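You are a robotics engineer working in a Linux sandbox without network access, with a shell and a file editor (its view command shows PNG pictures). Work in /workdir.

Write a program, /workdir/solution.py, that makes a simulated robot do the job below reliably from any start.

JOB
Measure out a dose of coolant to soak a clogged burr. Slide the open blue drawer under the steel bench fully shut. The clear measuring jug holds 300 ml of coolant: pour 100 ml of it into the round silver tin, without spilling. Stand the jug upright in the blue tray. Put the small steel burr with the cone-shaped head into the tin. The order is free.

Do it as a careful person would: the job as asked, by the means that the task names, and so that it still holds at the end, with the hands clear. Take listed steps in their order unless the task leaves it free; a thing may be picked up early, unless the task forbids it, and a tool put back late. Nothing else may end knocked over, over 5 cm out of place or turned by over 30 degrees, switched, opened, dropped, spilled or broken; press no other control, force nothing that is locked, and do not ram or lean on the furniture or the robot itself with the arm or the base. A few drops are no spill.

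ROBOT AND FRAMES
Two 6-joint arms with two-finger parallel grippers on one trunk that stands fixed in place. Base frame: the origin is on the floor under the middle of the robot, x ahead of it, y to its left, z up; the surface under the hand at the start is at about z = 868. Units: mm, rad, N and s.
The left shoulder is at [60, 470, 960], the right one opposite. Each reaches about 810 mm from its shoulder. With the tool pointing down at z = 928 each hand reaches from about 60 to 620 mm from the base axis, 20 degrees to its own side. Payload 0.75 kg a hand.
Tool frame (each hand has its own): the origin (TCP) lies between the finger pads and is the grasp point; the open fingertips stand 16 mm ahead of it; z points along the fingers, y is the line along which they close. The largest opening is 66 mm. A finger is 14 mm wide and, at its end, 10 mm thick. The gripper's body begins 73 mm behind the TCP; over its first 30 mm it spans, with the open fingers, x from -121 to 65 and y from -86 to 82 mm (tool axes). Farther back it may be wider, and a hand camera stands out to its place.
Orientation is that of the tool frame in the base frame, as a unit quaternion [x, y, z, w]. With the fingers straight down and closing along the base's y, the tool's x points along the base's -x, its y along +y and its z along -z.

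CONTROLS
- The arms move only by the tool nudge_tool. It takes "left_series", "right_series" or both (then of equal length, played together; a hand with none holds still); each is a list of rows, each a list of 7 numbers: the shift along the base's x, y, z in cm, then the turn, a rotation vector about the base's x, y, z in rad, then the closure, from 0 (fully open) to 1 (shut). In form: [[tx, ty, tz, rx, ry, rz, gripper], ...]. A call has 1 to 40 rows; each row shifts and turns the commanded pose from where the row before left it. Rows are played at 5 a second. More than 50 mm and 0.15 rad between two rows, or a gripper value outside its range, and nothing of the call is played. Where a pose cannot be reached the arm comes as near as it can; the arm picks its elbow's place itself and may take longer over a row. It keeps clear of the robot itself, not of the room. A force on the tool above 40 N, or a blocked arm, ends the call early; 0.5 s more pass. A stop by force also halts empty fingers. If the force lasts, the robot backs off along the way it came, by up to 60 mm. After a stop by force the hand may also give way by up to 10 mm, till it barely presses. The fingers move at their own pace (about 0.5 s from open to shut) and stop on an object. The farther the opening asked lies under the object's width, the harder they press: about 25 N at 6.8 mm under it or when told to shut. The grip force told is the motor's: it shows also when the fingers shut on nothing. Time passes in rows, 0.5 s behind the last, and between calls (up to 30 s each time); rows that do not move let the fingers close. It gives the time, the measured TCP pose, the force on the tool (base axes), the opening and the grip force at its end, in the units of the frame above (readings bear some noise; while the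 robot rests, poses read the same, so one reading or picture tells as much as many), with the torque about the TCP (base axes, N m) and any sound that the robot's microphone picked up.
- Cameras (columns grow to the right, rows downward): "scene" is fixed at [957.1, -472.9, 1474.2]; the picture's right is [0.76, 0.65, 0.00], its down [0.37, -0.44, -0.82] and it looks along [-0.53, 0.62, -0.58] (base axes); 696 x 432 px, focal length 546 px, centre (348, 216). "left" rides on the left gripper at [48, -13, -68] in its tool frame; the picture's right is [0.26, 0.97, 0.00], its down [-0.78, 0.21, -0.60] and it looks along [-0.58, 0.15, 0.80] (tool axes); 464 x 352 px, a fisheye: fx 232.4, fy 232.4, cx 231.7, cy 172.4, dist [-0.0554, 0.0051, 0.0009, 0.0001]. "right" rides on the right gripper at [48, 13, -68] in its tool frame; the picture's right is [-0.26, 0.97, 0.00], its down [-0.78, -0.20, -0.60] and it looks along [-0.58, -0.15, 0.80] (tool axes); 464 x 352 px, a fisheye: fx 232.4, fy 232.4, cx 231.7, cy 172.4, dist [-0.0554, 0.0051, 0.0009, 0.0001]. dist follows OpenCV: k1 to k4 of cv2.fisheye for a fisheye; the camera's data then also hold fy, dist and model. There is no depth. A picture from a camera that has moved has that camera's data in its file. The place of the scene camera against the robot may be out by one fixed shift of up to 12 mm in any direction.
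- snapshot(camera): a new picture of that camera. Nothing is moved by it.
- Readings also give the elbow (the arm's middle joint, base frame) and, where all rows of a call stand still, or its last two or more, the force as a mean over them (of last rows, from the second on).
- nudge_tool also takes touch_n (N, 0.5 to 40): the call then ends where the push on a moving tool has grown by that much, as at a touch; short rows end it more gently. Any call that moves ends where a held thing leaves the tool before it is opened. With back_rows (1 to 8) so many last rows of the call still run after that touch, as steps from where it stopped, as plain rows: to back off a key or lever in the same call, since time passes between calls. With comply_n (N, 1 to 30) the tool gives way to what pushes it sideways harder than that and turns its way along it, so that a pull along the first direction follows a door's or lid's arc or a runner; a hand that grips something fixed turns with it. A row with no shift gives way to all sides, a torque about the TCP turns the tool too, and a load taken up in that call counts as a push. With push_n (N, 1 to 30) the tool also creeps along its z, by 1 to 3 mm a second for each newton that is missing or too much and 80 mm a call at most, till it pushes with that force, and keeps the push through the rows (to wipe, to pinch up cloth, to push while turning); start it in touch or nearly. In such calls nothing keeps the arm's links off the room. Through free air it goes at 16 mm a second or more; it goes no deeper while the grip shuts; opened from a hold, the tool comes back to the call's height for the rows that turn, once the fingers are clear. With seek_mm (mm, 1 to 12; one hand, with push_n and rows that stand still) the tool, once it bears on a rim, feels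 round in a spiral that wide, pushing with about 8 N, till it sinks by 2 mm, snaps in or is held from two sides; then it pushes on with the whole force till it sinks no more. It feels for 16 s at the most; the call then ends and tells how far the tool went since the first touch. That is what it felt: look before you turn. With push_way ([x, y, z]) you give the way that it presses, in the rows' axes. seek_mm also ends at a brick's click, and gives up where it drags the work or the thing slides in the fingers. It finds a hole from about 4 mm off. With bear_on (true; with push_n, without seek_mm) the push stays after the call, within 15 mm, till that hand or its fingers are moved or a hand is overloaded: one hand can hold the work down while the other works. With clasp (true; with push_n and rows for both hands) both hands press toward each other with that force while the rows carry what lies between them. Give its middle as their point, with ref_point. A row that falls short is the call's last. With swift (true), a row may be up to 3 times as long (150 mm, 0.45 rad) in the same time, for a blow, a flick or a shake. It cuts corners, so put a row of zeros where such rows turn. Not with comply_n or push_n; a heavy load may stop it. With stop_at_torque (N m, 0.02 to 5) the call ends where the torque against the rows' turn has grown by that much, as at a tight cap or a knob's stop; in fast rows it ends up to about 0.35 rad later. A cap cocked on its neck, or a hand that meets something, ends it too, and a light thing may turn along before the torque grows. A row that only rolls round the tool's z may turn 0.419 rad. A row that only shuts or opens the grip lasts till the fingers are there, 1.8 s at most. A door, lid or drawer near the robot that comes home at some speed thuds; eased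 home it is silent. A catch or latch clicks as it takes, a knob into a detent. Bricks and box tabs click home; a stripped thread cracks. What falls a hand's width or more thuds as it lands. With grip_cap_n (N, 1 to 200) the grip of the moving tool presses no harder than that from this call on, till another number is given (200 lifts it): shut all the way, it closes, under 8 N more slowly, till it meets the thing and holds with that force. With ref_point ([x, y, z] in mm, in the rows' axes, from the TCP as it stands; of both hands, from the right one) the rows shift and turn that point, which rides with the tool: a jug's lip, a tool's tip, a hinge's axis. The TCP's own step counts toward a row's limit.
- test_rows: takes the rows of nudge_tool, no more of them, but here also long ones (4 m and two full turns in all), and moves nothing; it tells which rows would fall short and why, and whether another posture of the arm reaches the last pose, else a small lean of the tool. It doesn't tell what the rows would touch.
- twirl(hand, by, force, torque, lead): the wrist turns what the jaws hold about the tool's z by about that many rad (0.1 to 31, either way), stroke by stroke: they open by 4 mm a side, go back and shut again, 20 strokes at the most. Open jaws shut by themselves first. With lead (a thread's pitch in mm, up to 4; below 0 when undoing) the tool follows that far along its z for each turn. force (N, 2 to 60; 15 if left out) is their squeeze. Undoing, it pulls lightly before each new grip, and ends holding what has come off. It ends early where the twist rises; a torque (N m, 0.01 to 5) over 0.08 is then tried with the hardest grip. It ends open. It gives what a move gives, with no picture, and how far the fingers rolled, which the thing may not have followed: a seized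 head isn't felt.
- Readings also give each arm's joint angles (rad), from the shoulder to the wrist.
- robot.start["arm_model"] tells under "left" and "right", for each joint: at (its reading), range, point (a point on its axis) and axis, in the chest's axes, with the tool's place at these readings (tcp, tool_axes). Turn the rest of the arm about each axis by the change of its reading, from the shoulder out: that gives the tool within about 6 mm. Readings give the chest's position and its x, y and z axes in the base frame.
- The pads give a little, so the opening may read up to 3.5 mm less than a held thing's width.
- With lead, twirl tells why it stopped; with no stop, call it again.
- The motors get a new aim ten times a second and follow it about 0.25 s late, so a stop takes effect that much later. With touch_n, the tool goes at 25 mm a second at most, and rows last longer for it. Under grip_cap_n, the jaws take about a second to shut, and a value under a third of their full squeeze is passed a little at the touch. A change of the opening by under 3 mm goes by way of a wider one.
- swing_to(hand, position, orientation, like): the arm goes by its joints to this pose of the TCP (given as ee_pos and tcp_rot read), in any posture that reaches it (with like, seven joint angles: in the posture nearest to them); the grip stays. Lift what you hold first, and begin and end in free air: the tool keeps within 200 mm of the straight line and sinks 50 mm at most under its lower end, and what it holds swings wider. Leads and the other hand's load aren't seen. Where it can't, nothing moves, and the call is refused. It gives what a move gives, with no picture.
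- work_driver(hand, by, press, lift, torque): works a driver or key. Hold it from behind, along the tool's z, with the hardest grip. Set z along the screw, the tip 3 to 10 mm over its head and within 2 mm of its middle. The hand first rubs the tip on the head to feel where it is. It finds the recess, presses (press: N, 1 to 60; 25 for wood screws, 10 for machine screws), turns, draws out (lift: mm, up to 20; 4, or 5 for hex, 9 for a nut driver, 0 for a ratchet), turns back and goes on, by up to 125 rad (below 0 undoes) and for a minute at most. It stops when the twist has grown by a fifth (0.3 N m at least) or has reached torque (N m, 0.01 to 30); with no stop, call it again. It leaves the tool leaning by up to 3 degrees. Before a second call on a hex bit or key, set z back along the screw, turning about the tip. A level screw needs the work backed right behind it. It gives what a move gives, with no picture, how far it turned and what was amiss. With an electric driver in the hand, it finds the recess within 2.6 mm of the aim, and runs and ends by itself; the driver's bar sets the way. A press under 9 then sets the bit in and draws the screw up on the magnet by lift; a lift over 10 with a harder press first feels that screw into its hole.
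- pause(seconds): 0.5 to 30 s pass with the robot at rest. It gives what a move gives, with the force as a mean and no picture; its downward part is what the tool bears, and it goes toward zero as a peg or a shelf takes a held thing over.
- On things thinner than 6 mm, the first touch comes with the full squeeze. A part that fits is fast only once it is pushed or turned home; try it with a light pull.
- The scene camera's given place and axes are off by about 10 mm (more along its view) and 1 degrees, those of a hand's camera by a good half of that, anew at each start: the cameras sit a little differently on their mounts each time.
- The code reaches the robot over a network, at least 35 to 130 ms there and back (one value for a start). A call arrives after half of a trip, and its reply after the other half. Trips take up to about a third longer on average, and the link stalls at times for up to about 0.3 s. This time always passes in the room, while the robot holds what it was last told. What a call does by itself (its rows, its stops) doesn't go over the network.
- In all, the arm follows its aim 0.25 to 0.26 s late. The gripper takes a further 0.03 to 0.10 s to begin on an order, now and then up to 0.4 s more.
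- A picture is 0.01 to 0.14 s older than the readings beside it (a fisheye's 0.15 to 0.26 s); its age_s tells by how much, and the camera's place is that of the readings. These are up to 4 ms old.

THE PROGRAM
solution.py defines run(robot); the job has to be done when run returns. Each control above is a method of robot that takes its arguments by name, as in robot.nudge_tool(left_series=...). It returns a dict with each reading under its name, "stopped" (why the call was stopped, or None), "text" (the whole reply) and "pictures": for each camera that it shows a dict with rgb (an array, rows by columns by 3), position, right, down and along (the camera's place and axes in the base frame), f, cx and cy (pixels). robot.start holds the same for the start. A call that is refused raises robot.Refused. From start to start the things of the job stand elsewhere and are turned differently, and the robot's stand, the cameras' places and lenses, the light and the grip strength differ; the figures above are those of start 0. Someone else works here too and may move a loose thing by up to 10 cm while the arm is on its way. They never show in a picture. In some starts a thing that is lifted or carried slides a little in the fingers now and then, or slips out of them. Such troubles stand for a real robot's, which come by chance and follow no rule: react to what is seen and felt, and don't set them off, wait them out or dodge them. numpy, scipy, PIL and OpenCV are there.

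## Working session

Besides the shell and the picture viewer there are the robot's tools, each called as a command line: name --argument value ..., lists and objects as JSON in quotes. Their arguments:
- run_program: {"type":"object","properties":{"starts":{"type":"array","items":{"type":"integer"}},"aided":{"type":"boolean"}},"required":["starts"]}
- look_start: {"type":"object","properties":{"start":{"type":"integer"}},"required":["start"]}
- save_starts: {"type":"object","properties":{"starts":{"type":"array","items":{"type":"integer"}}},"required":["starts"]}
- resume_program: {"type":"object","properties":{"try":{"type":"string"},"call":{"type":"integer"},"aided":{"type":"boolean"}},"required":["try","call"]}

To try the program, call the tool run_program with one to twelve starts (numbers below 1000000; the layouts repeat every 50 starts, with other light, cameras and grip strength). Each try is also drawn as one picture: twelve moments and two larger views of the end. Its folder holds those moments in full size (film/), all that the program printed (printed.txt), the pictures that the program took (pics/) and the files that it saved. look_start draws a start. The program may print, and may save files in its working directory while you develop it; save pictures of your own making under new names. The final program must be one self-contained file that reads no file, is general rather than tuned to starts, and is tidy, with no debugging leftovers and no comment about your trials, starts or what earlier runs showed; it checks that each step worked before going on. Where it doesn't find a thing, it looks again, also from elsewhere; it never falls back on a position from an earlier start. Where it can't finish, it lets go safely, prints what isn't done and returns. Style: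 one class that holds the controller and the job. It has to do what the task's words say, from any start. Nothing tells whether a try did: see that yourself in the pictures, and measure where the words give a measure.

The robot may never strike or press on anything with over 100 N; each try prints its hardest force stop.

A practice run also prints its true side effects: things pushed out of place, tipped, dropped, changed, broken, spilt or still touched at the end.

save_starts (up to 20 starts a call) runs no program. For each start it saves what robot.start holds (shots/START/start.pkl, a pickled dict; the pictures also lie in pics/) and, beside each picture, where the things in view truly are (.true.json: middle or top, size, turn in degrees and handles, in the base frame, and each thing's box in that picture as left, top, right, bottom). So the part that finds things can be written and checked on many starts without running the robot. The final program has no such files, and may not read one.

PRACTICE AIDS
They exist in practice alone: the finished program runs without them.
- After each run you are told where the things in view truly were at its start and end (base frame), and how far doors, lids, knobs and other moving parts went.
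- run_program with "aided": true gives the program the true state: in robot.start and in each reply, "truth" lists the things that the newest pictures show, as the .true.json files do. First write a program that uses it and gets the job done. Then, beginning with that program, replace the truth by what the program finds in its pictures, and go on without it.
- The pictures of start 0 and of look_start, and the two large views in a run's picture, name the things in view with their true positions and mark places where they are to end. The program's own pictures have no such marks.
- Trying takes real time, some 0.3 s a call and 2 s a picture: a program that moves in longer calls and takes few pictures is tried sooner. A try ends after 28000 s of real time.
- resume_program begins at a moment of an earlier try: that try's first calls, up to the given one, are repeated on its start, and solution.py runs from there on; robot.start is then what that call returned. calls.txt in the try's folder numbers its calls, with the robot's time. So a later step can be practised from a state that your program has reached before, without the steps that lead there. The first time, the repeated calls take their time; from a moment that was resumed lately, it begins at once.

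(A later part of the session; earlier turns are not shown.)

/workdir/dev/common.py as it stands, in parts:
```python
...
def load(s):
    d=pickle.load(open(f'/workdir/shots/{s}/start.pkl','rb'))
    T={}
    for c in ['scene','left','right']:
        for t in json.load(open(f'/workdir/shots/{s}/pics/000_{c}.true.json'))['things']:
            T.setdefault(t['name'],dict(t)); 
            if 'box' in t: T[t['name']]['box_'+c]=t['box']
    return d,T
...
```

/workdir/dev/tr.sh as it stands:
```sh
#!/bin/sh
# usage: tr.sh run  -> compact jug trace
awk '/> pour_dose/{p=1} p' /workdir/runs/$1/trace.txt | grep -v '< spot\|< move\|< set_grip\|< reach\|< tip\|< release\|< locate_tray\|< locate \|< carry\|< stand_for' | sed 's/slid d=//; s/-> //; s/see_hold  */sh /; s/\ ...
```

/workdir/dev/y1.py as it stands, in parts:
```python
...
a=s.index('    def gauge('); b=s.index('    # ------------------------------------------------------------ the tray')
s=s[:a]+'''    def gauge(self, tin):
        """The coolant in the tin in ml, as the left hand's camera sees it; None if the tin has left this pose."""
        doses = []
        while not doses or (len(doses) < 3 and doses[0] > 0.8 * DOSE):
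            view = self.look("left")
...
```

```bash
cd /workdir; awk '/> survey/{p=1} /> put_burr/{p=0} p' runs/026_start17/trace.txt | sed 's/\. / /g; s/\.\]/]/g; s/  */ /g' | grep -v spot| cut -c1-190; python - <<E
import pickle
L=pickle.load(open('runs/026_start17/log.pkl','rb'))
for e in L:
    if e['tag'] in('shut_drawer','push_drawer'): print(e['n'],e['T']['left bench drawer']['now'],e['where']['bench'][0])
print(L[-1]['T']['offcut tin'],L[-1]['T']['measuring jug'])
E
```

```text
 0 0.0 > survey []
 9 18.1 locate jug [14.5 9.5 0 ] 1 tin [21.1 6.8 0 ] tray [ 4 -17] 0 off [0 0 0 0 0 0] [-0.1 0 -1 1.1 -2.8 -4.1]
 9 18.1 < locate [right,[jug,tin],3] -> None None
 16 34.6 locate jug [14.2 9.3 0 ] 1 tin [19.5 7.8 0 ] tray [ 4 -17] 0 off [-1.9 0.3 -0.3 -0.3 0.2 -1.3] [-0.1 -0.1 -0.8 1.1 -2.9 -3.8]
 16 34.6 < locate [left,[jug,tin],3] -> None None
 21 40.6 < tray_from_scene [] -> ([460 260 880] yaw168 tilt0.0) 
 21 40.6 tray jug [14.2 9.3 0 ] 1 tin [19.5 7.8 0 ] tray [14 3] 3 off [-1.9 0.3 -0.3 -0.3 0.2 -1.3] [-0.1 -0.1 -0.8 1.1 -2.9 -3.8]
 21 40.6 < locate_tray [] -> None None
 21 40.6 survey jug [14.2 9.3 0 ] 1 tin [19.5 7.8 0 ] tray [14 3] 3 off [-1.9 0.3 -0.3 -0.3 0.2 -1.3] [-0.1 -0.1 -0.8 1.1 -2.9 -3.8]
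 21 40.6 < survey -> None None
 21 40.6 > shut_drawer []
 23 44.0 < see_drawer [[330 180 835]] -> [258 85 835] 
 25 45.5 < see_drawer [[258 85 835]] -> [260 95 835] 
 25 45.5 > push_drawer [[260 95 835],8]
 26 47.0 < set_grip [left,0] -> None p=[ 237 143 1077] e=[ 1 0 -0] r=[-0.1 -0.2 -0.2] w=0.1 F=[-6.1, 10.7, -8.3]
 28 53.1 < move [left,([219 -55 815] yaw180 tilt158.0),80] -> None p=[218 -56 817] e=[-1 -1 2] r=[-0 -0.5 -0.3] w=0.1 F=[0.0, -2.9, 6.1]
 29 57.7 < move [left,([281 -55 814] yaw180 tilt148.0),20] -> None p=[282 -57 814] e=[ 1 -2 1] r=[-0.7 -0 -0.1] w=0.1 F=[-1.8, 3.6, 4.3]
 30 59.5 < move [left,([285 -55 814] yaw180 tilt148.0),5] -> None p=[282 -56 814] e=[-2 -1 1] r=[-0.1 -0.1 -0 ] w=0.1 F=[-4.8, 15.4, 3.2]
 31 61.3 < move [left,([289 -55 814] yaw180 tilt148.0),5] -> None p=[286 -56 814] e=[-2 -1 1] r=[-0.1 -0.1 -0 ] w=0.1 F=[-4.9, 22.0, 3.7]
 32 63.1 < move [left,([293 -55 814] yaw180 tilt148.0),5] -> None p=[291 -56 813] e=[-2 -1 -1] r=[-0.2 0.2 -0.2] w=0.1 F=[-4.6, 13.9, 3.4]
 33 64.9 < move [left,([297 -55 814] yaw180 tilt148.0),5] -> None p=[295 -56 814] e=[-2 -1 0] r=[-0.4 0.1 -0.1] w=0.1 F=[-5.0, 15.2, 4.3]
 34 66.5 < move [left,([301 -55 814] yaw180 tilt148.0),5] -> None p=[296 -56 814] e=[-4 -1 1] r=[-0.2 0.4 0.1] w=0.1 F=[-6.3, 15.5, 3.0]
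 35 68.2 < move [left,([305 -55 814] yaw180 tilt148.0),5] -> None p=[304 -56 814] e=[-1 -1 0] r=[-0.3 0.2 0.2] w=0.1 F=[-6.1, 21.6, 2.9]
 36 69.8 < move [left,([309 -55 814] yaw180 tilt148.0),5] -> None p=[307 -56 814] e=[-1 -1 0] r=[-0.2 -0 0.2] w=0.1 F=[-6.8, 22.7, 3.9]
 37 71.6 < move [left,([313 -55 814] yaw180 tilt148.0),5] -> None p=[311 -56 814] e=[-2 -1 0] r=[-0.3 -0 -0.3] w=0.1 F=[-4.4, 12.0, 3.4]
 38 73.2 < move [left,([317 -55 814] yaw180 tilt148.0),5] -> None p=[312 -56 814] e=[-5 -1 -0] r=[-0.4 0.2 -0.1] w=0.1 F=[-8.2, 21.5, 2.7]
 39 75.0 < move [left,([321 -55 814] yaw180 tilt148.0),5] -> None p=[316 -56 814] e=[-4 -1 1] r=[-0.3 0.1 0 ] w=0.1 F=[-8.1, 22.6, 2.7]
 40 76.8 < move [left,([325 -55 814] yaw180 tilt148.0),5] -> None p=[316 -56 814] e=[-8 -1 1] r=[-0.3 0.4 0 ] w=0.1 F=[-9.5, 13.7, 4.3]
 42 79.0 < move [left,([219 -55 815] yaw180 tilt158.0),60] -> stopped in row 5 (left hand): the force on the tool passed its limit at 40 N (the readings are from after the stop); the command
 44 81.0 < move [left,([219 -55 925] yaw180 tilt158.0)] -> stopped in row 4 (left hand): the force on the tool passed its limit at 40 N (the readings are from after the stop); the commanded 
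 45 82.0 < set_grip [left,66] -> None p=[287 -74 832] e=[ -6 -16 4] r=[-4.7 -0.1 1.1] w=27.0 F=[2.6, -7.6, 0.9]
 45 82.0 < push_drawer -> None 
 49 89.2 < see_drawer [[310 95 835]] -> [224 185 835] 
 51 91.9 < see_drawer [[260 95 835]] -> [230 170 835] 
 51 91.9 > push_drawer [[230 170 835],11]
 52 93.4 < set_grip [left,0] -> None p=[ 260 136 1082] e=[ 2 -3 1] r=[-0.2 -0.5 -0.2] w=0.1 F=[0.0, 0.1, -7.8]
 55 98.2 < move [left,([192 20 816] yaw180 tilt168.0),80] -> out of reach p=[193 20 853] e=[ 0 0 -0] r=[ 0 -0.1 0 ] w=0.1 F=[0.9, -5.1, -0.3]
 57 107.9 < move [left,([283 20 813] yaw180 tilt142.0),20] -> None p=[276 21 811] e=[-8 1 -2] r=[ 0 0.8 -0.4] w=0.1 F=[-4.5, 1.2, 7.1]
 58 109.9 < move [left,([287 20 813] yaw-180 tilt142.0),5] -> None p=[278 21 811] e=[-9 1 -2] r=[ 0.2 0.7 -0.2] w=0.1 F=[-7.3, 19.0, 4.9]
 59 111.7 < move [left,([291 20 813] yaw-180 tilt142.0),5] -> None p=[283 20 810] e=[-8 0 -3] r=[ 0.1 1.1 -0.4] w=0.1 F=[-7.0, 14.5, 3.3]
 60 113.5 < move [left,([295 20 813] yaw-180 tilt142.0),5] -> None p=[287 20 810] e=[-8 0 -2] r=[ 0.2 1.1 -0.3] w=0.1 F=[-6.4, 13.2, 4.1]
 61 115.1 < move [left,([299 20 813] yaw-180 tilt142.0),5] -> None p=[291 20 810] e=[-8 0 -2] r=[ 0.3 1 -0.2] w=0.1 F=[-7.0, 10.7, 3.2]
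 62 116.6 < move [left,([303 20 813] yaw-180 tilt142.0),5] -> None p=[293 20 810] e=[-10 0 -2] r=[ 0.4 1 -0.4] w=0.1 F=[-9.0, 14.9, 3.4]
 63 118.4 < move [left,([307 20 813] yaw-180 tilt142.0),5] -> None p=[299 21 810] e=[-8 1 -3] r=[ 0.3 1.1 -0.4] w=0.1 F=[-9.2, 16.4, 5.1]
 64 120.0 < move [left,([311 20 813] yaw-180 tilt142.0),5] -> None p=[305 20 810] e=[-6 0 -3] r=[ 0.2 1 -0.2] w=0.1 F=[-6.9, 8.6, 3.7]
 65 121.8 < move [left,([315 20 813] yaw-180 tilt142.0),5] -> None p=[306 20 810] e=[-9 0 -3] r=[ 0.4 1 -0.5] w=0.1 F=[-9.3, 15.1, 3.0]
 66 123.6 < move [left,([319 20 813] yaw-180 tilt142.0),5] -> None p=[306 18 810] e=[-13 -2 -3] r=[ 0.2 1.3 -0.3] w=0.1 F=[-13.6, 20.0, 5.0]
 67 125.3 < move [left,([323 20 813] yaw-180 tilt142.0),5] -> None p=[307 18 810] e=[-17 -2 -3] r=[ 0.3 1.4 -0.4] w=0.1 F=[-15.9, 17.9, 6.1]
 68 126.9 < move [left,([327 20 813] yaw-180 tilt142.0),5] -> None p=[307 17 809] e=[-21 -3 -4] r=[ 0.2 1.6 -0.7] w=0.1 F=[-17.9, 16.4, 7.8]
 70 131.0 < move [left,([192 20 816] yaw180 tilt168.0),60] -> out of reach p=[207 27 813] e=[ 0 1 -0] r=[-0 0.1 0.3] w=0.1 F=[1.7, -7.2, -0.2]
 71 133.2 < move [left,([192 20 926] yaw180 tilt168.0)] -> None p=[190 24 922] e=[-1 4 -3] r=[0.4 0.2 0.2] w=0.1 F=[0.8, 1.8, -10.4]
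 72 134.8 < set_grip [left,66] -> None p=[190 22 926] e=[-2 2 0] r=[0.1 0.3 0 ] w=66.0 F=[2.1, -13.3, -3.2]
 72 134.8 < push_drawer -> None 
 74 138.1 < see_drawer [[280 170 835]] -> None 
 74 138.1 < shut_drawer -> None 
23 60.0 [280.   0. 880.]
25 60.0 [310.   0. 880.]
49 92.3 [309.   0. 880.]
51 92.3 [313.   0. 880.]
74 -0.0 [313.   0. 880.]
{'name': 'offcut tin', 'centre': [397.0, -198.0, 905.0], 'size': [90.0, 88.0, 50.0], 'yaw': 21.0, 'tilt': 0, 'foot_top_z': [880.0, 930.0]} {'name': 'measuring jug', 'centre': [445.0, 272.0, 956.0], 'size': [173.0, 120.0, 145.0], 'yaw': -162.0, 'tilt': 0, 'foot_top_z': [884.0, 1029.0], 'handles': [[369.0, 247.0, 964.0]]}
```

```bash
cd /workdir; for s in 3 24 11 6; do echo == $s; awk '/> shut_drawer/{p=1} /> put_burr/{p=0} p' runs/026_start$s/trace.txt | sed 's/\. / /g; s/\.\]/]/g; s/  */ /g; s/< move .left,//; s/-> None//; s/yaw-*180//' | grep -v 'spot\|set_grip'| cut -c1-130; done
```

```text
== 3
 23 40.3 > shut_drawer []
 25 43.8 < see_drawer [[330 180 835]] -> [350 155 835] 
 27 44.8 < see_drawer [[350 155 835]] -> [354 125 835] 
 27 44.8 > push_drawer [[354 125 835],8]
 30 52.9 ([311 -25 814]  tilt148.0),80]  p=[310 -27 814] e=[-0 -2 0] r=[ 0.1 -0.1 -0.4] w=0.0 F=[-0.6, -4.8, 4.6]
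 31 57.6 ([370 -25 811]  tilt135.0),20]  p=[366 -29 810] e=[-4 -4 -2] r=[-0.3 0.6 0 ] w=0.0 F=[-10.5, 20.1, 4.7]
 32 59.4 ([374 -25 811]  tilt135.0),5]  p=[370 -30 812] e=[-3 -5 1] r=[-0.7 0.1 -0.3] w=0.0 F=[-10.1, 17.9, 1.0]
 33 61.0 ([378 -25 811]  tilt135.0),5]  p=[373 -30 812] e=[-4 -5 1] r=[-0.7 0.1 -0.3] w=0.0 F=[-11.1, 18.7, 4.0]
 34 62.8 ([382 -25 811]  tilt135.0),5]  p=[378 -30 811] e=[-4 -5 -0] r=[-0.2 0.1 -0.4] w=0.0 F=[-9.9, 16.9, 5.7]
 35 64.5 ([386 -25 811]  tilt135.0),5]  p=[381 -31 813] e=[-4 -6 1] r=[-0.7 0.3 -0.3] w=0.0 F=[-8.5, 12.8, 1.5]
 36 66.3 ([390 -25 811]  tilt135.0),5]  p=[386 -30 812] e=[-4 -5 1] r=[-0.7 -0 -0.4] w=0.0 F=[-11.4, 18.7, 6.0]
 37 68.1 ([394 -25 811]  tilt135.0),5]  p=[390 -30 812] e=[-3 -5 1] r=[-0.4 -0 -0.4] w=0.0 F=[-11.0, 20.9, 5.3]
 38 69.6 ([398 -25 811]  tilt135.0),5]  p=[393 -31 811] e=[-5 -6 0] r=[-0.4 0.3 -0.3] w=0.0 F=[-12.9, 22.1, 5.2]
 39 71.4 ([402 -25 811]  tilt135.0),5]  p=[393 -32 811] e=[-9 -7 -1] r=[-0.5 0.5 -0.3] w=0.0 F=[-17.0, 21.8, 6.2]
 40 73.0 ([406 -25 811]  tilt135.0),5]  p=[393 -33 811] e=[-13 -8 -1] r=[-0.5 0.6 -0.4] w=0.0 F=[-16.4, 15.3, 3.3]
 41 75.5 ([311 -25 814]  tilt148.0),60]  p=[310 -25 811] e=[-1 0 -2] r=[0.3 0.2 0.3] w=0.0 F=[6.5, -19.8, -7.7]
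 42 77.5 ([311 -25 924]  tilt148.0)]  p=[309 -26 923] e=[-1 -1 -0] r=[0 0.2 0.4] w=0.0 F=[0.2, 0.6, -7.8]
 43 78.9 < push_drawer  
 45 82.3 < see_drawer [[404 125 835]]  
 45 82.3 < shut_drawer  
== 24
 21 41.3 > shut_drawer []
 23 45.3 < see_drawer [[330 180 835]] -> [356 210 835] 
 25 46.5 < see_drawer [[356 210 835]] -> [356 205 835] 
 25 46.5 > push_drawer [[356 205 835],8]
 28 54.8 ([313 55 814]  tilt148.0),80]  p=[311 53 813] e=[-1 -2 -0] r=[-0 0.2 -0.5] w=0.0 F=[0.4, -3.7, 6.5]
 29 60.2 ([371 55 811]  tilt135.0),20]  p=[368 53 810] e=[-3 -2 -2] r=[ 0 -0 -0] w=0.0 F=[-7.8, 11.0, 4.7]
 30 62.0 ([375 55 811]  tilt135.0),5]  p=[372 54 810] e=[-2 -1 -1] r=[-0.3 -0.1 -0.1] w=0.0 F=[-8.8, 11.8, 4.9]
 31 63.9 ([379 55 811]  tilt135.0),5]  p=[375 53 810] e=[-3 -2 -1] r=[-0.3 -0.1 -0.2] w=0.0 F=[-9.9, 13.7, 6.9]
 32 65.7 ([383 55 811]  tilt135.0),5]  p=[380 54 809] e=[-3 -1 -2] r=[-0.6 0.4 -0.1] w=0.0 F=[-10.9, 13.7, 6.3]
 33 67.3 ([387 55 811]  tilt135.0),5]  p=[383 53 809] e=[-4 -2 -2] r=[-0.2 0 0 ] w=0.0 F=[-10.0, 14.1, 6.3]
 34 69.1 ([391 55 811]  tilt135.0),5]  p=[387 54 809] e=[-3 -1 -2] r=[-0.4 0.4 0.2] w=0.0 F=[-10.7, 13.6, 6.5]
 35 71.0 ([395 55 811]  tilt135.0),5]  p=[391 52 811] e=[-3 -3 -1] r=[-0.4 -0.3 -0.4] w=0.0 F=[-8.5, 8.1, 6.7]
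 36 72.6 ([399 55 811]  tilt135.0),5]  p=[394 52 810] e=[-5 -3 -1] r=[-0.4 0.1 -0.1] w=0.0 F=[-11.6, 9.3, 6.3]
 37 74.4 ([403 55 811]  tilt135.0),5]  p=[394 51 809] e=[-9 -4 -2] r=[-0.2 0.3 -0.5] w=0.0 F=[-17.6, 15.8, 6.8]
 38 76.3 ([407 55 811]  tilt135.0),5]  p=[394 48 807] e=[-12 -7 -4] r=[-0.1 0.6 -0.8] w=0.0 F=[-25.1, 16.4, 16.4]
 39 78.9 ([313 55 814]  tilt148.0),60]  p=[313 59 809] e=[ 1 4 -4] r=[0.4 0 0.4] w=0.0 F=[6.0, -15.1, -7.6]
 40 80.9 ([313 55 924]  tilt148.0)]  p=[312 57 920] e=[-1 2 -4] r=[0.1 0.1 0.2] w=0.0 F=[-0.1, 0.0, -9.2]
 41 82.3 < push_drawer  
 43 85.8 < see_drawer [[406 205 835]]  
 43 85.8 < shut_drawer  
== 11
 21 40.3 > shut_drawer []
 23 43.9 < see_drawer [[330 180 835]] -> [348 175 835] 
 25 44.8 < see_drawer [[348 175 835]] -> [354 175 835] 
 25 44.8 > push_drawer [[354 175 835],8]
 28 52.0 ([311 25 814]  tilt148.0),80]  p=[309 25 814] e=[-1 -0 1] r=[-0.1 0 -0.5] w=0.1 F=[1.9, -4.2, 5.6]
 29 57.1 ([371 25 811]  tilt135.0),20]  p=[367 23 809] e=[-3 -2 -2] r=[0 0.3 0.1] w=0.1 F=[-10.5, 16.4, 3.9]
 30 58.7 ([375 25 811]  tilt135.0),5]  p=[371 23 811] e=[-4 -2 -1] r=[-0.4 0.2 0 ] w=0.1 F=[-10.3, 15.1, 1.9]
 31 60.4 ([379 25 811]  tilt135.0),5]  p=[377 22 811] e=[-1 -3 0] r=[-0.2 -0.3 -0.2] w=0.1 F=[-9.4, 13.2, 7.2]
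 32 62.2 ([383 25 811]  tilt135.0),5]  p=[380 22 811] e=[-3 -3 -0] r=[-0.6 0.2 0.3] w=0.1 F=[-8.5, 8.8, 5.3]
 33 63.9 ([387 25 811]  tilt135.0),5]  p=[385 22 811] e=[-1 -3 0] r=[-0.4 -0.2 -0.1] w=0.1 F=[-11.0, 13.9, 6.9]
 34 65.7 ([391 25 811]  tilt135.0),5]  p=[387 22 811] e=[-3 -3 -0] r=[-0.4 0.2 0 ] w=0.1 F=[-10.9, 16.4, 6.7]
 35 67.5 ([395 25 811]  tilt135.0),5]  p=[391 22 811] e=[-4 -3 -0] r=[-0.3 -0.3 0.1] w=0.1 F=[-12.4, 14.6, 6.1]
 36 69.2 ([399 25 811]  tilt135.0),5]  p=[391 21 811] e=[-7 -4 -0] r=[-0.5 0.4 0.3] w=0.1 F=[-17.5, 16.5, 10.4]
 37 70.8 ([403 25 811]  tilt135.0),5]  p=[391 20 810] e=[-11 -5 -1] r=[-0 0.5 -0.2] w=0.1 F=[-23.6, 22.8, 9.5]
 38 72.5 ([407 25 811]  tilt135.0),5]  p=[391 19 809] e=[-15 -6 -2] r=[ 0 0.6 -0.2] w=0.1 F=[-27.2, 24.6, 10.9]
 39 75.3 ([311 25 814]  tilt148.0),60]  p=[311 28 810] e=[ 1 3 -4] r=[0.8 0.2 0.9] w=0.1 F=[4.2, -9.7, -7.3]
 40 77.2 ([311 25 924]  tilt148.0)]  p=[310 25 922] e=[-0 0 -2] r=[0.4 0.3 0.5] w=0.1 F=[-0.2, 0.3, -9.5]
 41 78.6 < push_drawer  
 43 81.9 < see_drawer [[404 175 835]]  
 43 81.9 < shut_drawer  
== 6
 21 40.2 > shut_drawer []
 23 43.9 < see_drawer [[330 180 835]] -> [346 205 835] 
 25 44.8 < see_drawer [[346 205 835]] -> [352 205 835] 
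 25 44.8 > push_drawer [[352 205 835],8]
 28 52.6 ([309 55 814]  tilt148.0),80]  p=[308 53 813] e=[-1 -2 -1] r=[-0.3 -0.3 -0.4] w=0.1 F=[0.6, -2.9, 6.1]
 29 58.0 ([369 55 811]  tilt135.0),20]  p=[365 55 810] e=[-4 0 -1] r=[0.3 0.6 0.1] w=0.1 F=[-8.5, 15.5, 6.4]
 30 59.8 ([373 55 811]  tilt135.0),5]  p=[369 54 810] e=[-4 -1 -1] r=[-0 0.4 -0.3] w=0.1 F=[-9.4, 11.8, 5.5]
 31 61.6 ([377 55 811]  tilt135.0),5]  p=[373 54 810] e=[-3 -1 -1] r=[ 0.1 0.4 -0.3] w=0.1 F=[-11.0, 15.3, 6.0]
 32 63.4 ([381 55 811]  tilt135.0),5]  p=[377 54 810] e=[-4 -1 -1] r=[-0 0.4 -0.3] w=0.1 F=[-10.1, 16.3, 5.6]
 33 64.9 ([385 55 811]  tilt135.0),5]  p=[381 54 810] e=[-4 -1 -1] r=[-0 0.4 -0.4] w=0.1 F=[-11.0, 16.5, 5.7]
 34 66.7 ([389 55 811]  tilt135.0),5]  p=[386 54 810] e=[-3 -1 -1] r=[-0.1 0.4 -0.3] w=0.1 F=[-10.1, 15.8, 6.0]
 35 68.5 ([393 55 811]  tilt135.0),5]  p=[389 53 810] e=[-4 -2 -1] r=[ 0 0.5 -0.2] w=0.1 F=[-10.9, 15.4, 6.6]
 36 70.2 ([397 55 811]  tilt135.0),5]  p=[391 52 810] e=[-6 -3 -2] r=[ 0.1 0.7 -0.3] w=0.1 F=[-15.9, 17.0, 8.2]
 37 72.0 ([401 55 811]  tilt135.0),5]  p=[391 51 809] e=[-10 -4 -2] r=[ 0 0.9 -0.5] w=0.1 F=[-16.6, 15.0, 6.6]
 38 73.8 ([405 55 811]  tilt135.0),5]  p=[391 50 808] e=[-14 -5 -3] r=[-0.2 1.1 -0.3] w=0.1 F=[-23.2, 21.9, 9.5]
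 39 76.8 ([309 55 814]  tilt148.0),60]  p=[308 57 811] e=[-1 2 -2] r=[0.6 0.2 0.3] w=0.1 F=[6.3, -16.9, -8.4]
 40 78.8 ([309 55 924]  tilt148.0)]  p=[306 56 921] e=[-3 1 -3] r=[0.1 0.7 0.1] w=0.1 F=[0.0, 0.9, -9.2]
 41 80.1 < push_drawer  
 43 83.5 < see_drawer [[402 205 835]]  
 43 83.5 < shut_drawer  
```

```bash
cd /workdir; python - <<E
import pickle
for s in (10,9,11):
    L=pickle.load(open('runs/026_start%d/log.pkl'%s,'rb')); last=None
    for e in L:
        t=e['T'].get('offcut tin',{}).get('centre')
        if t!=last: print(s,e['n'],e['tag'],t)
        last=t
E
dev/tr.sh 026_start11 170 | awk '/> stow_jug/{p=1} p' | head -60
```

```text
10 5 survey [433.0, -99.0, 905.0]
10 262 stow_jug [423.0, -71.0, 905.0]
10 280 take_jug [421.0, -63.0, 905.0]
10 283 carry [421.0, -61.0, 905.0]
9 5 survey [598.0, -239.0, 905.0]
9 71 drop_burr [591.0, -242.0, 905.0]
11 5 survey [545.0, -268.0, 905.0]
249 379.4 > stow_jug []
249 379.4 > stand_for [left]
251 389.9 > carry [([512 10 880] yaw180 tilt0.0)]
253 393.3 < sh [] True sc=0.69 [ 6.3 -0.6 9.5] r=[-0.2 13.4 0.2] est [ 538 -403 1021] y-95 t3.5 w=21.6 b=9.7 q3=75 F=[-1.1, 0.5, -13.1] TRUE [539, -408, 1025] y-96.0 t3 f
253 393.3 ! carry there is no free way for the jug 
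253 393.3 ! stand_for there is no free way for the jug 
253 393.3 ! stow_jug there is no free way for the jug 
253 393.3 > recover []
255 395.3 > stand_down []
256 396.0 > put_jug [([ 539 -394 880] yaw-95 tilt0.0)]
268 411.9 < put_jug None TRUE [538, -410, 952] y-96.0 t0 f880.0
268 411.9 < stand_down None 
268 411.9 < recover None 
268 411.9 > stow_jug []
275 426.8 locate jug [-0.4 -0.5 0 ] 0 tin [-1.7 0.4 0 ] tray [8 0] 2 off [ 1.4 -0.2 0.7 -4.6 0.1 0.7] [ 0.9 0.3 -0.2 -2.2 0.3 3.1]
280 434.6 < tray_from_scene [] ([610 330 880] yaw42 tilt0.0) 
280 434.6 tray jug [-0.4 -0.5 0 ] 0 tin [-1.7 0.4 0 ] tray [-2 0] 2 off [ 1.4 -0.2 0.7 -4.6 0.1 0.7] [ 0.9 0.3 -0.2 -2.2 0.3 3.1]
280 434.6 < jug_in_tray [] False 
283 441.9 locate jug [-0.5 0.8 0 ] 0 tin [-2.2 1.5 0 ] tray [-2 0] 2 off [ 1.3 -0.5 1 -4.5 0 0.6] [ 1 0.3 -0.2 -2.2 0.3 3.1]
283 441.9 < best_grip [left] [right,griph50/0] 
284 478.1 > take_jug [right,griph50/0]
287 485.0 < last_look [right] ([ 538 -392 878] yaw-95 tilt0.3) 
293 491.9 < sh [] True sc=0.59 [ 3.3 -0.4 0.4] r=[0.2 0.5 0.1] est [ 540 -393 950] y-96 t0.2 w=21.6 b=9.6 q3=84 F=[10.4, -5.6, 8.6] TRUE [542, -398, 953] y-98.0 t0 f880.0
293 491.9 < take_jug None sc=0.59 [ 3.3 -0.4 0.4] r=[0.2 0.5 0.1] est [ 540 -393 950] y-96 t0.2 w=21.6 b=9.6 q3=84 F=[10.4, -5.6, 8.6] TRUE [542, -398, 953] y-98.0 t0 f88
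293 491.9 > stand_for [left]
294 493.0 > carry [([512 10 880] yaw180 tilt0.0)]
296 497.6 < sh [] False sc=0.67 [ 3.3 -0.4 0.4] r=[0.2 0.5 0.1] est [ 538 -389 1029] y-96 t0.4 w=21.6 b=9.5 q3=76 F=[-0.7, 0.1, -13] TRUE [540, -394, 1031] y-97.0 t0 f958
298 499.4 < sh [] True sc=0.58 [ 3.5 -0.6 1.5] r=[0.2 0.7 0.2] est [ 571 -361 1028] y-104 t0.5 w=21.6 b=9.6 q3=78 F=[23.2, -6.2, -2.7] TRUE [572, -366, 1031] y-105.0 t0 f
300 500.5 < sh [] False sc=0.59 [ 3.5 -0.6 1.5] r=[0.2 0.7 0.2] est [ 571 -360 1028] y-104 t0.5 w=21.6 b=9.6 q3=78 F=[4, -1.2, -3.6] TRUE [572, -366, 1031] y-105.0 t0 f95
302 502.3 < sh [] False sc=0.64 [ 3.5 -0.6 1.5] r=[0.2 0.7 0.2] est [ 604 -329 1032] y-113 t1.0 w=21.6 b=9.8 q3=80 F=[22.4, -4.9, -2.8] TRUE [605, -336, 1034] y-115.0 t1 
304 503.9 < sh [] False sc=0.76 [ 3.5 -0.6 1.5] r=[0.2 0.7 0.2] est [ 628 -306 1029] y-120 t0.9 w=21.6 b=10.0 q3=81 F=[15.9, -1.6, -4.3] TRUE [629, -313, 1032] y-122.0 t0
306 505.7 < sh [] False sc=0.74 [ 3.5 -0.6 1.5] r=[0.2 0.7 0.2] est [ 643 -289 1028] y-125 t0.5 w=21.6 b=10.2 q3=81 F=[17.4, -1.3, -4.7] TRUE [643, -296, 1031] y-127.0 t0
308 508.2 < sh [] False sc=0.62 [ 3.5 -0.6 1.5] r=[0.2 0.7 0.2] est [ 645 -289 983] y-126 t0.9 w=21.6 b=10.3 q3=86 F=[3.6, -0.8, 2.7] TRUE [645, -296, 985] y-127.0 t0 f91
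313 536.5 < sh [] True sc=0.68 [ 2.9 -0.4 2 ] r=[ 0 3.7 -0.1] est [498 12 978] y-179 t2.7 w=21.4 b=11.8 q3=61 F=[-10.1, -23.3, -5.9] TRUE [498, 10, 978] y-180.0 t3 f902.0
315 537.9 < sh [] False sc=0.68 [ 2.9 -0.4 2 ] r=[ 0 3.7 -0.1] est [504 13 981] y-179 t0.1 w=21.4 b=11.8 q3=62 F=[1.9, 4.6, 2.8] TRUE [504, 11, 981] y-180.0 t0 f908.0
317 539.1 < sh [] False sc=0.66 [ 2.9 -0.4 2 ] r=[ 0 3.7 -0.1] est [498 12 985] y-180 t0.6 w=21.4 b=11.7 q3=63 F=[12.9, 25.8, -5] TRUE [498, 10, 985] y180.0 t1 f912.0
317 539.1 > put_jug [([512 10 880] yaw180 tilt0.0)]
328 551.4 < put_jug None TRUE [499, 11, 952] y-180.0 t0 f880.0
331 563.0 locate jug [-1.6 1.2 0 ] 2 tin [-2.2 1.6 0 ] tray [-2 0] 2 off [ 1.3 -0.5 1.1 -4.5 0 0.5] [ 1 0.3 -0.2 -2.2 0.3 3.1]
331 563.0 < best_grip [left] [left,griph50/0] 
332 564.0 > take_jug [left,griph50/0]
336 571.0 < last_look [left] ([514 17 883] yaw-175 tilt0.2) 
343 578.8 < sh [] True sc=0.63 [1.3 0.7 2.2] r=[-0 0.2 1.1] est [512 11 954] y-179 t0.6 w=21.7 b=11.6 q3=67 F=[1.6, -9, -0.3] TRUE [513, 5, 953] y-179.0 t0 f880.0
343 578.8 < take_jug None sc=0.63 [1.3 0.7 2.2] r=[-0 0.2 1.1] est [512 11 954] y-179 t0.6 w=21.7 b=11.6 q3=67 F=[1.6, -9, -0.3] TRUE [513, 5, 953] y-179.0 t0 f880.0
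343 578.8 > carry [([585 317 884] yaw-138 tilt0.0)]
345 581.9 < sh [] True sc=0.67 [2 0.6 3.1] r=[0 1.3 1.4] est [513 14 986] y-179 t0.8 w=21.7 b=11.6 q3=64 F=[2.8, -5.4, -10.9] TRUE [513, 9, 985] y-179.0 t1 f910.0
347 583.0 < sh [] False sc=0.65 [2 0.6 3.1] r=[0 1.3 1.4] est [516 13 990] y-179 t0.9 w=21.7 b=11.6 q3=64 F=[11.4, -20.2, -2.4] TRUE [516, 8, 989] y-179.0 t1 f916.0
349 584.7 < sh [] False sc=0.61 [2 0.6 3.1] r=[0 1.3 1.4] est [515 55 988] y-173 t1.0 w=21.7 b=11.1 q3=69 F=[13.5, -25.5, -5.4] TRUE [515, 49, 987] y-172.0 t1 f913.0
351 587.1 < sh [] False sc=0.63 [2 0.6 3.1] r=[0 1.3 1.4] est [ 515 56 1031] y-172 t0.6 w=21.7 b=11.1 q3=64 F=[0.1, -1.5, -13.1] TRUE [515, 50, 1030] y-172.0 t0 f957.0
353 588.7 < sh [] False sc=0.63 [2 0.6 3.1] r=[0 1.3 1.4] est [ 526 94 1032] y-167 t0.8 w=21.7 b=10.8 q3=67 F=[15.5, -24.4, -1.7] TRUE [526, 88, 1031] y-167.0 t1 f958.0
355 590.3 < sh [] False sc=0.60 [2 0.6 3.1] r=[0 1.3 1.4] est [ 538 134 1032] y-162 t0.7 w=21.7 b=10.6 q3=69 F=[15.6, -23.1, -1.9] TRUE [538, 128, 1031] y-161.0 t1 f958.0
357 591.9 < sh [] False sc=0.61 [2 0.6 3.1] r=[0 1.3 1.4] est [ 549 172 1030] y-156 t0.6 w=21.7 b=10.4 q3=71 F=[17.3, -20.9, -2.2] TRUE [550, 165, 1029] y-156.0 t1 f956.0
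359 593.6 < sh [] False sc=0.60 [2 0.6 3.1] r=[0 1.3 1.4] est [ 560 213 1032] y-151 t0.7 w=21.7 b=10.2 q3=73 F=[15.5, -17, -3.7] TRUE [561, 206, 1032] y-150.0 t1 f958.0
361 595.1 < sh [] False sc=0.60 [2 0.6 3.1] r=[0 1.3 1.4] est [ 567 252 1032] y-145 t0.5 w=21.7 b=10.0 q3=75 F=[17.7, -17.6, -3.1] TRUE [568, 245, 1031] y-145.0 t1 f958.0
363 597.0 < sh [] False sc=0.59 [2 0.6 3.1] r=[0 1.3 1.4] est [ 573 295 1031] y-140 t0.4 w=21.7 b=9.9 q3=76 F=[19.2, -16.3, -3.5] TRUE [574, 288, 1031] y-139.0 t0 f958.0
365 598.4 < sh [] False sc=0.58 [2 0.6 3.1] r=[0 1.3 1.4] est [ 573 310 1031] y-138 t0.4 w=21.7 b=9.8 q3=77 F=[18.3, -14.8, -4.2] TRUE [575, 303, 1030] y-137.0 t0 f957.0
366 598.4 < tray_from_scene [] ([600 320 880] yaw39 tilt0.0) 
366 598.4 > put_jug [([585 317 884] yaw-138 tilt0.0)]
378 614.0 < put_jug None TRUE [580, 302, 956] y-138.0 t0 f884.0
381 619.3 locate jug [-5 5.7 0 ] -2 tin [-2.3 1.9 0 ] tray [-2 0] 2 off [ 1.3 -0.5 1.1 -4.6 0 0.6] [ 1.1 0.3 -0.2 -2.2 0.3 3.1]
```

```bash
cd /workdir; dev/tr.sh 026_start10 190 | awk '/> stow_jug/{p=1} p' | head -48;  python - <<E
import pickle
L=pickle.load(open('runs/026_start10/log.pkl','rb')); last=None
print([(e['n'],e['cam']) for e in L if 225<e['n']<290])
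E
```

```text
227 389.1 > stow_jug []
227 389.1 > stand_for [left]
228 393.6 > carry [([452 70 880] yaw-168 tilt0.0)]
230 397.0 ! sh the jug has slid far in the fingers sc=0.34 [ 1.3 -0.7 12.6] r=[-0.2 23.6 0.5] est [ 472 -234 1009] y-79 t20.5 w=21.6 b=9.0 q3=82 F=[1.1, 0.8, -12] TRUE [473, -250, 971] y-80.
230 397.0 ! carry the jug has slid far in the fingers 
230 397.0 ! stand_for the jug has slid far in the fingers 
230 397.0 ! stow_jug the jug has slid far in the fingers 
230 397.0 > recover []
232 398.8 > stand_down []
233 399.5 > put_jug [([ 475 -247 880] yaw-79 tilt0.0)]
259 429.6 < put_jug None TRUE [445, -188, 952] y-87.0 t0 f880.0
259 429.6 < stand_down None 
259 429.6 < recover None 
259 429.6 > stow_jug []
262 442.6 locate jug [-2 6 0] 1 tin [ 9.3 -26.4 0 ] tray [5 1] 1 off [-0.1 -0.2 0.5 -0.2 0.8 1.8] [ 0.6 0.7 -0.4 -0.5 -0.3 -1.7]
267 451.5 < tray_from_scene [] ([550 380 880] yaw150 tilt0.0) 
267 451.5 tray jug [-2 6 0] 1 tin [ 9.3 -26.4 0 ] tray [5 1] 1 off [-0.1 -0.2 0.5 -0.2 0.8 1.8] [ 0.6 0.7 -0.4 -0.5 -0.3 -1.7]
267 451.5 < jug_in_tray [] False 
270 457.5 locate jug [-1.4 6.4 0 ] 1 tin [-2.6 5.4 0 ] tray [5 1] 1 off [-0.1 -0.3 0.5 -0.2 0.9 1.9] [ 0.7 0.7 -0.4 -0.5 -0.3 -1.7]
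270 457.5 < best_grip [left] [right,griph50/0] 
271 489.3 > take_jug [right,griph50/0]
274 494.9 < last_look [right] ([ 443 -165 883] yaw-86 tilt1.8) 
280 501.7 < sh [] True sc=0.60 [ 6.8 -1.4 3.7] r=[-0 -1.6 -0.1] est [ 444 -166 951] y-86 t1.6 w=21.8 b=8.5 q3=102 F=[2.6, -1.3, 6.8] TRUE [444, -176, 953] y-88.0 t0 f880.0
280 501.7 < take_jug None sc=0.60 [ 6.8 -1.4 3.7] r=[-0 -1.6 -0.1] est [ 444 -166 951] y-86 t1.6 w=21.8 b=8.5 q3=102 F=[2.6, -1.3, 6.8] TRUE [444, -176, 953] y-88.0 t0 f880.0
280 501.7 > stand_for [left]
281 502.7 > carry [([452 70 880] yaw-168 tilt0.0)]
283 507.2 < sh [] True sc=0.70 [ 2.3 -0.8 3.7] r=[-0.1 2.1 0.1] est [ 444 -169 1027] y-86 t2.8 w=21.8 b=8.3 q3=95 F=[1.2, 0.7, -11.9] TRUE [444, -176, 1027] y-88.0 t5 f948.0
285 508.6 < sh [] False sc=0.67 [ 2.3 -0.8 3.7] r=[-0.1 2.1 0.1] est [ 443 -163 1029] y-86 t0.8 w=21.8 b=8.3 q3=96 F=[2.3, 0.7, 3.1] TRUE [443, -168, 1028] y-88.0 t1 f954.0
287 510.3 < sh [] False sc=0.68 [ 2.3 -0.8 3.7] r=[-0.1 2.1 0.1] est [ 480 -140 1030] y-95 t1.1 w=21.8 b=8.8 q3=94 F=[-13.4, -4.9, -4.4] TRUE [480, -146, 1030] y-96.0 t1 f957.0
289 511.9 < sh [] False sc=0.83 [ 2.3 -0.8 3.7] r=[-0.1 2.1 0.1] est [ 516 -118 1028] y-104 t0.6 w=21.8 b=9.4 q3=91 F=[-14.7, -6.9, -4.7] TRUE [516, -126, 1029] y-105.0 t1 f955.0
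291 514.5 < sh [] False sc=0.70 [ 2.3 -0.8 3.7] r=[-0.1 2.1 0.1] est [ 516 -117 983] y-104 t1.0 w=21.8 b=9.5 q3=95 F=[2.5, -0.9, 2.9] TRUE [515, -124, 984] y-105.0 t1 f910.0
296 542.1 < sh [] False sc=0.67 [ 2.3 -0.8 3.7] r=[-0.1 2.1 0.1] est [438 70 982] y-167 t0.6 w=21.8 b=11.7 q3=66 F=[-4, -16.8, -4.9] TRUE [437, 68, 985] y-168.0 t1 f912.0
296 542.1 > put_jug [([452 70 880] yaw-168 tilt0.0)]
308 556.0 < put_jug None TRUE [438, 67, 952] y-168.0 t0 f880.0
311 565.9 locate jug [-4.5 -2.1 0 ] 0 tin [-2.9 -3.6 0 ] tray [5 1] 1 off [-0.1 -0.3 0.6 -0.3 0.8 2.1] [ 0.7 0.7 -0.4 -0.5 -0.3 -1.7]
311 565.9 < best_grip [left] [left,griph50/0] 
312 567.0 > take_jug [left,griph50/0]
314 571.9 < last_look [left] ([451 75 878] yaw-165 tilt0.2) 
319 578.0 < sh [] True sc=0.61 [-4.1 1 -6.5] r=[-0.1 -4.4 0.1] est [442 71 959] y-168 t4.3 w=21.7 b=10.3 q3=83 F=[-3.8, 1.6, 5.2] TRUE [449, 67, 952] y-167.0 t0 f880.0
319 578.0 < take_jug None sc=0.61 [-4.1 1 -6.5] r=[-0.1 -4.4 0.1] est [442 71 959] y-168 t4.3 w=21.7 b=10.3 q3=83 F=[-3.8, 1.6, 5.2] TRUE [449, 67, 952] y-167.0 t0 f880.0
319 578.0 > carry [([550 380 884] yaw-180 tilt0.0)]
321 581.4 < sh [] True sc=0.76 [-0.1 0.1 -2.4] r=[-0 3.2 0.6] est [443 69 977] y-168 t6.9 w=21.6 b=10.2 q3=79 F=[0.8, -1.2, -12.1] TRUE [444, 64, 977] y-168.0 t7 f895.0
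323 583.6 < sh [] False sc=0.62 [-0.1 0.1 -2.4] r=[-0 3.2 0.6] est [457 70 988] y-169 t0.8 w=21.6 b=10.2 q3=81 F=[1.2, -0.3, 2.3] TRUE [458, 65, 989] y-169.0 t1 f915.0
325 587.6 < sh [] False sc=0.58 [-0.1 0.1 -2.4] r=[-0 3.2 0.6] est [471 198 989] y-179 t0.8 w=21.6 b=7.3 q3=118 F=[8.4, -14.9, -5.6] TRUE [475, 193, 990] y-179.0 t1 f916.0
327 590.1 < sh [] False sc=0.65 [-0.1 0.1 -2.4] r=[-0 3.2 0.6] est [ 471 202 1033] y-179 t0.9 w=21.6 b=7.1 q3=114 F=[2.4, -1.9, -14.2] TRUE [474, 196, 1035] y-179.0 t1 f961.0
329 592.1 < sh [] False sc=0.62 [-0.1 0.1 -2.4] r=[-0 3.2 0.6] est [ 478 238 1033] y179 t0.9 w=21.6 b=6.5 q3=120 F=[9.7, -13.3, -3.7] TRUE [482, 232, 1035] y179.0 t1 f961.0
331 593.8 < sh [] False sc=0.63 [-0.1 0.1 -2.4] r=[-0 3.2 0.6] est [ 489 273 1032] y178 t0.6 w=21.6 b=6.1 q3=124 F=[10.5, -11.5, -5.2] TRUE [493, 268, 1034] y178.0 t1 f960.0
333 595.6 < sh [] False sc=0.63 [-0.1 0.1 -2.4] r=[-0 3.2 0.6] est [ 504 309 1032] y178 t0.3 w=21.6 b=5.9 q3=126 F=[12.4, -11.2, -3.7] TRUE [508, 305, 1034] y178.0 t1 f961.0
[(226, 'right'), (230, 'right'), (262, 'left'), (264, 'left'), (266, 'left'), (267, 'scene'), (270, 'left'), (274, 'right'), (280, 'right'), (283, 'right'), (285, 'right'), (287, 'right'), (289, 'right')]
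```

```bash
cd /workdir; sed -n '/^228 /,/^259 .*put_jug/p' runs/026_start10/trace.txt | sed 's/\. / /g; s/\.\]/]/g; s/  */ /g; s/< move .right,//; s/-> None//' | cut -c1-260 | awk 'NR<14 || NR%3==0'; grep -n '^ *226\|^ *230' runs/026_start10/calls.txt | head; python - <<'E'
import pickle,numpy as np,cv2
L=pickle.load(open('runs/026_start10/log.pkl','rb'))
ims=[e['pic']['rgb'] for e in L if e['n'] in (226,230)]
cv2.imwrite('dev/a.png',cv2.resize(np.hstack(ims),None,fx=1.5,fy=1.5)[...,::-1])
print([e['T']['measuring jug'] for e in L if e['n'] in (226,230)])
E
```

```text
228 393.6 > carry [([452 70 880] yaw-168 tilt0.0)]
230 397.0 ! see_hold the jug has slid far in the fingers sc=0.34 slid d=[ 1.3 -0.7 12.6] r=[-0.2 23.6 0.5] est [ 472 -234 1009] ([ 475 -247 937] yaw-79 tilt20.5) w=21.6 b=9.0 q3=82 F=[1.1, 0.8, -12.0] TRUE [473.0, -250.0, 971.0] y-80.0 t22 f871.0
230 397.0 ! carry the jug has slid far in the fingers 
230 397.0 ! stand_for the jug has slid far in the fingers 
230 397.0 ! stow_jug the jug has slid far in the fingers 
230 397.0 > recover []
232 398.8 > stand_down []
233 399.5 ([ 481 -284 1034] yaw-78 tilt127.0),40]  p=[ 481 -284 1035] e=[-0 1 1] r=[ 0.2 -0 0.1] w=21.6 F=[3.2, 0.5, -1.0]
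233 399.5 > put_jug [([ 475 -247 880] yaw-79 tilt0.0)]
234 403.3 ([ 488 -316 972] yaw-78 tilt106.4),30]  p=[ 490 -318 991] e=[ 2 -2 19] r=[ 2.8 0.1 -0.8] w=21.6 F=[-10.7, -2.4, 14.2]
235 404.2 ([ 488 -316 968] yaw-78 tilt106.4),20]  p=[ 490 -316 981] e=[ 2 -0 13] r=[ 2 -0.4 -0.4] w=22.1 F=[0.5, -3.5, 10.3]
236 405.2 ([ 488 -316 964] yaw-78 tilt106.4),20]  p=[ 490 -316 977] e=[ 2 -0 13] r=[ 1.9 -0.4 -0.5] w=21.7 F=[4.1, -4.1, 11.6]
237 406.2 ([ 488 -316 960] yaw-78 tilt106.4),20]  p=[ 490 -316 972] e=[ 1 -1 12] r=[ 2 -0.5 -0.5] w=21.9 F=[3.9, -4.5, 12.0]
239 408.1 ([ 488 -316 952] yaw-78 tilt106.4),20]  p=[ 489 -316 962] e=[ 1 -0 10] r=[ 1.9 -0.3 -0.4] w=21.9 F=[3.5, -4.1, 8.8]
242 410.9 ([ 488 -316 940] yaw-78 tilt106.4),20]  p=[ 489 -316 954] e=[ 1 0 14] r=[ 1.5 -0 -0.4] w=21.9 F=[-12.0, -3.0, 13.3]
245 413.8 ([ 488 -316 928] yaw-78 tilt106.4),20]  p=[ 491 -317 947] e=[ 3 -1 19] r=[ 2.6 -0.9 -0.6] w=21.7 F=[3.1, -6.0, 18.1]
248 416.7 ([ 488 -316 916] yaw-78 tilt106.4),20]  p=[ 491 -316 932] e=[ 2 -1 16] r=[ 2.4 -0.9 -0.5] w=22.2 F=[5.7, -4.6, 13.0]
251 419.6 ([ 488 -316 904] yaw-78 tilt106.4),20]  p=[ 490 -317 919] e=[ 2 -1 15] r=[ 2.2 -0.7 -0.5] w=21.8 F=[3.1, -5.1, 14.7]
254 422.4 ([ 488 -316 892] yaw-78 tilt106.4),20]  p=[ 490 -317 918] e=[ 2 -1 27] r=[ 2.2 -0.8 -0.6] w=21.8 F=[-10.8, -6.1, 27.2]
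258 428.7 < reach [right,[-0.2 0.7 1.4 1.1 1.8 -2.3],50]  p=[ 505 -394 940] e=[-0 -1 2] r=[ 0.4 0.1 -0.2] w=66.0 F=[-14.8, 5.3, 1.2] q3=81
259 429.6 < put_jug  TRUE [445.0, -188.0, 952.0] y-87.0 t0 f880.0
226:226 383.5 s snapshot
230:230 397.1 s snapshot
[{'name': 'measuring jug', 'centre': [470.0, -229.0, 985.0], 'size': [173.0, 120.0, 145.0], 'yaw': -87.0, 'tilt': 59, 'foot_top_z': [866.0, 1104.0], 'handles': [[470.0, -266.0, 1057.0]]}, {'name': 'measuring jug', 'centre': [473.0, -250.0, 971.0], 'size': [173.0, 120.0, 145.0], 'yaw': -80.0, 'tilt': 22, 'foot_top_z': [871.0, 1071.0], 'handles': [[486.0, -320.0, 1008.0]]}]
```

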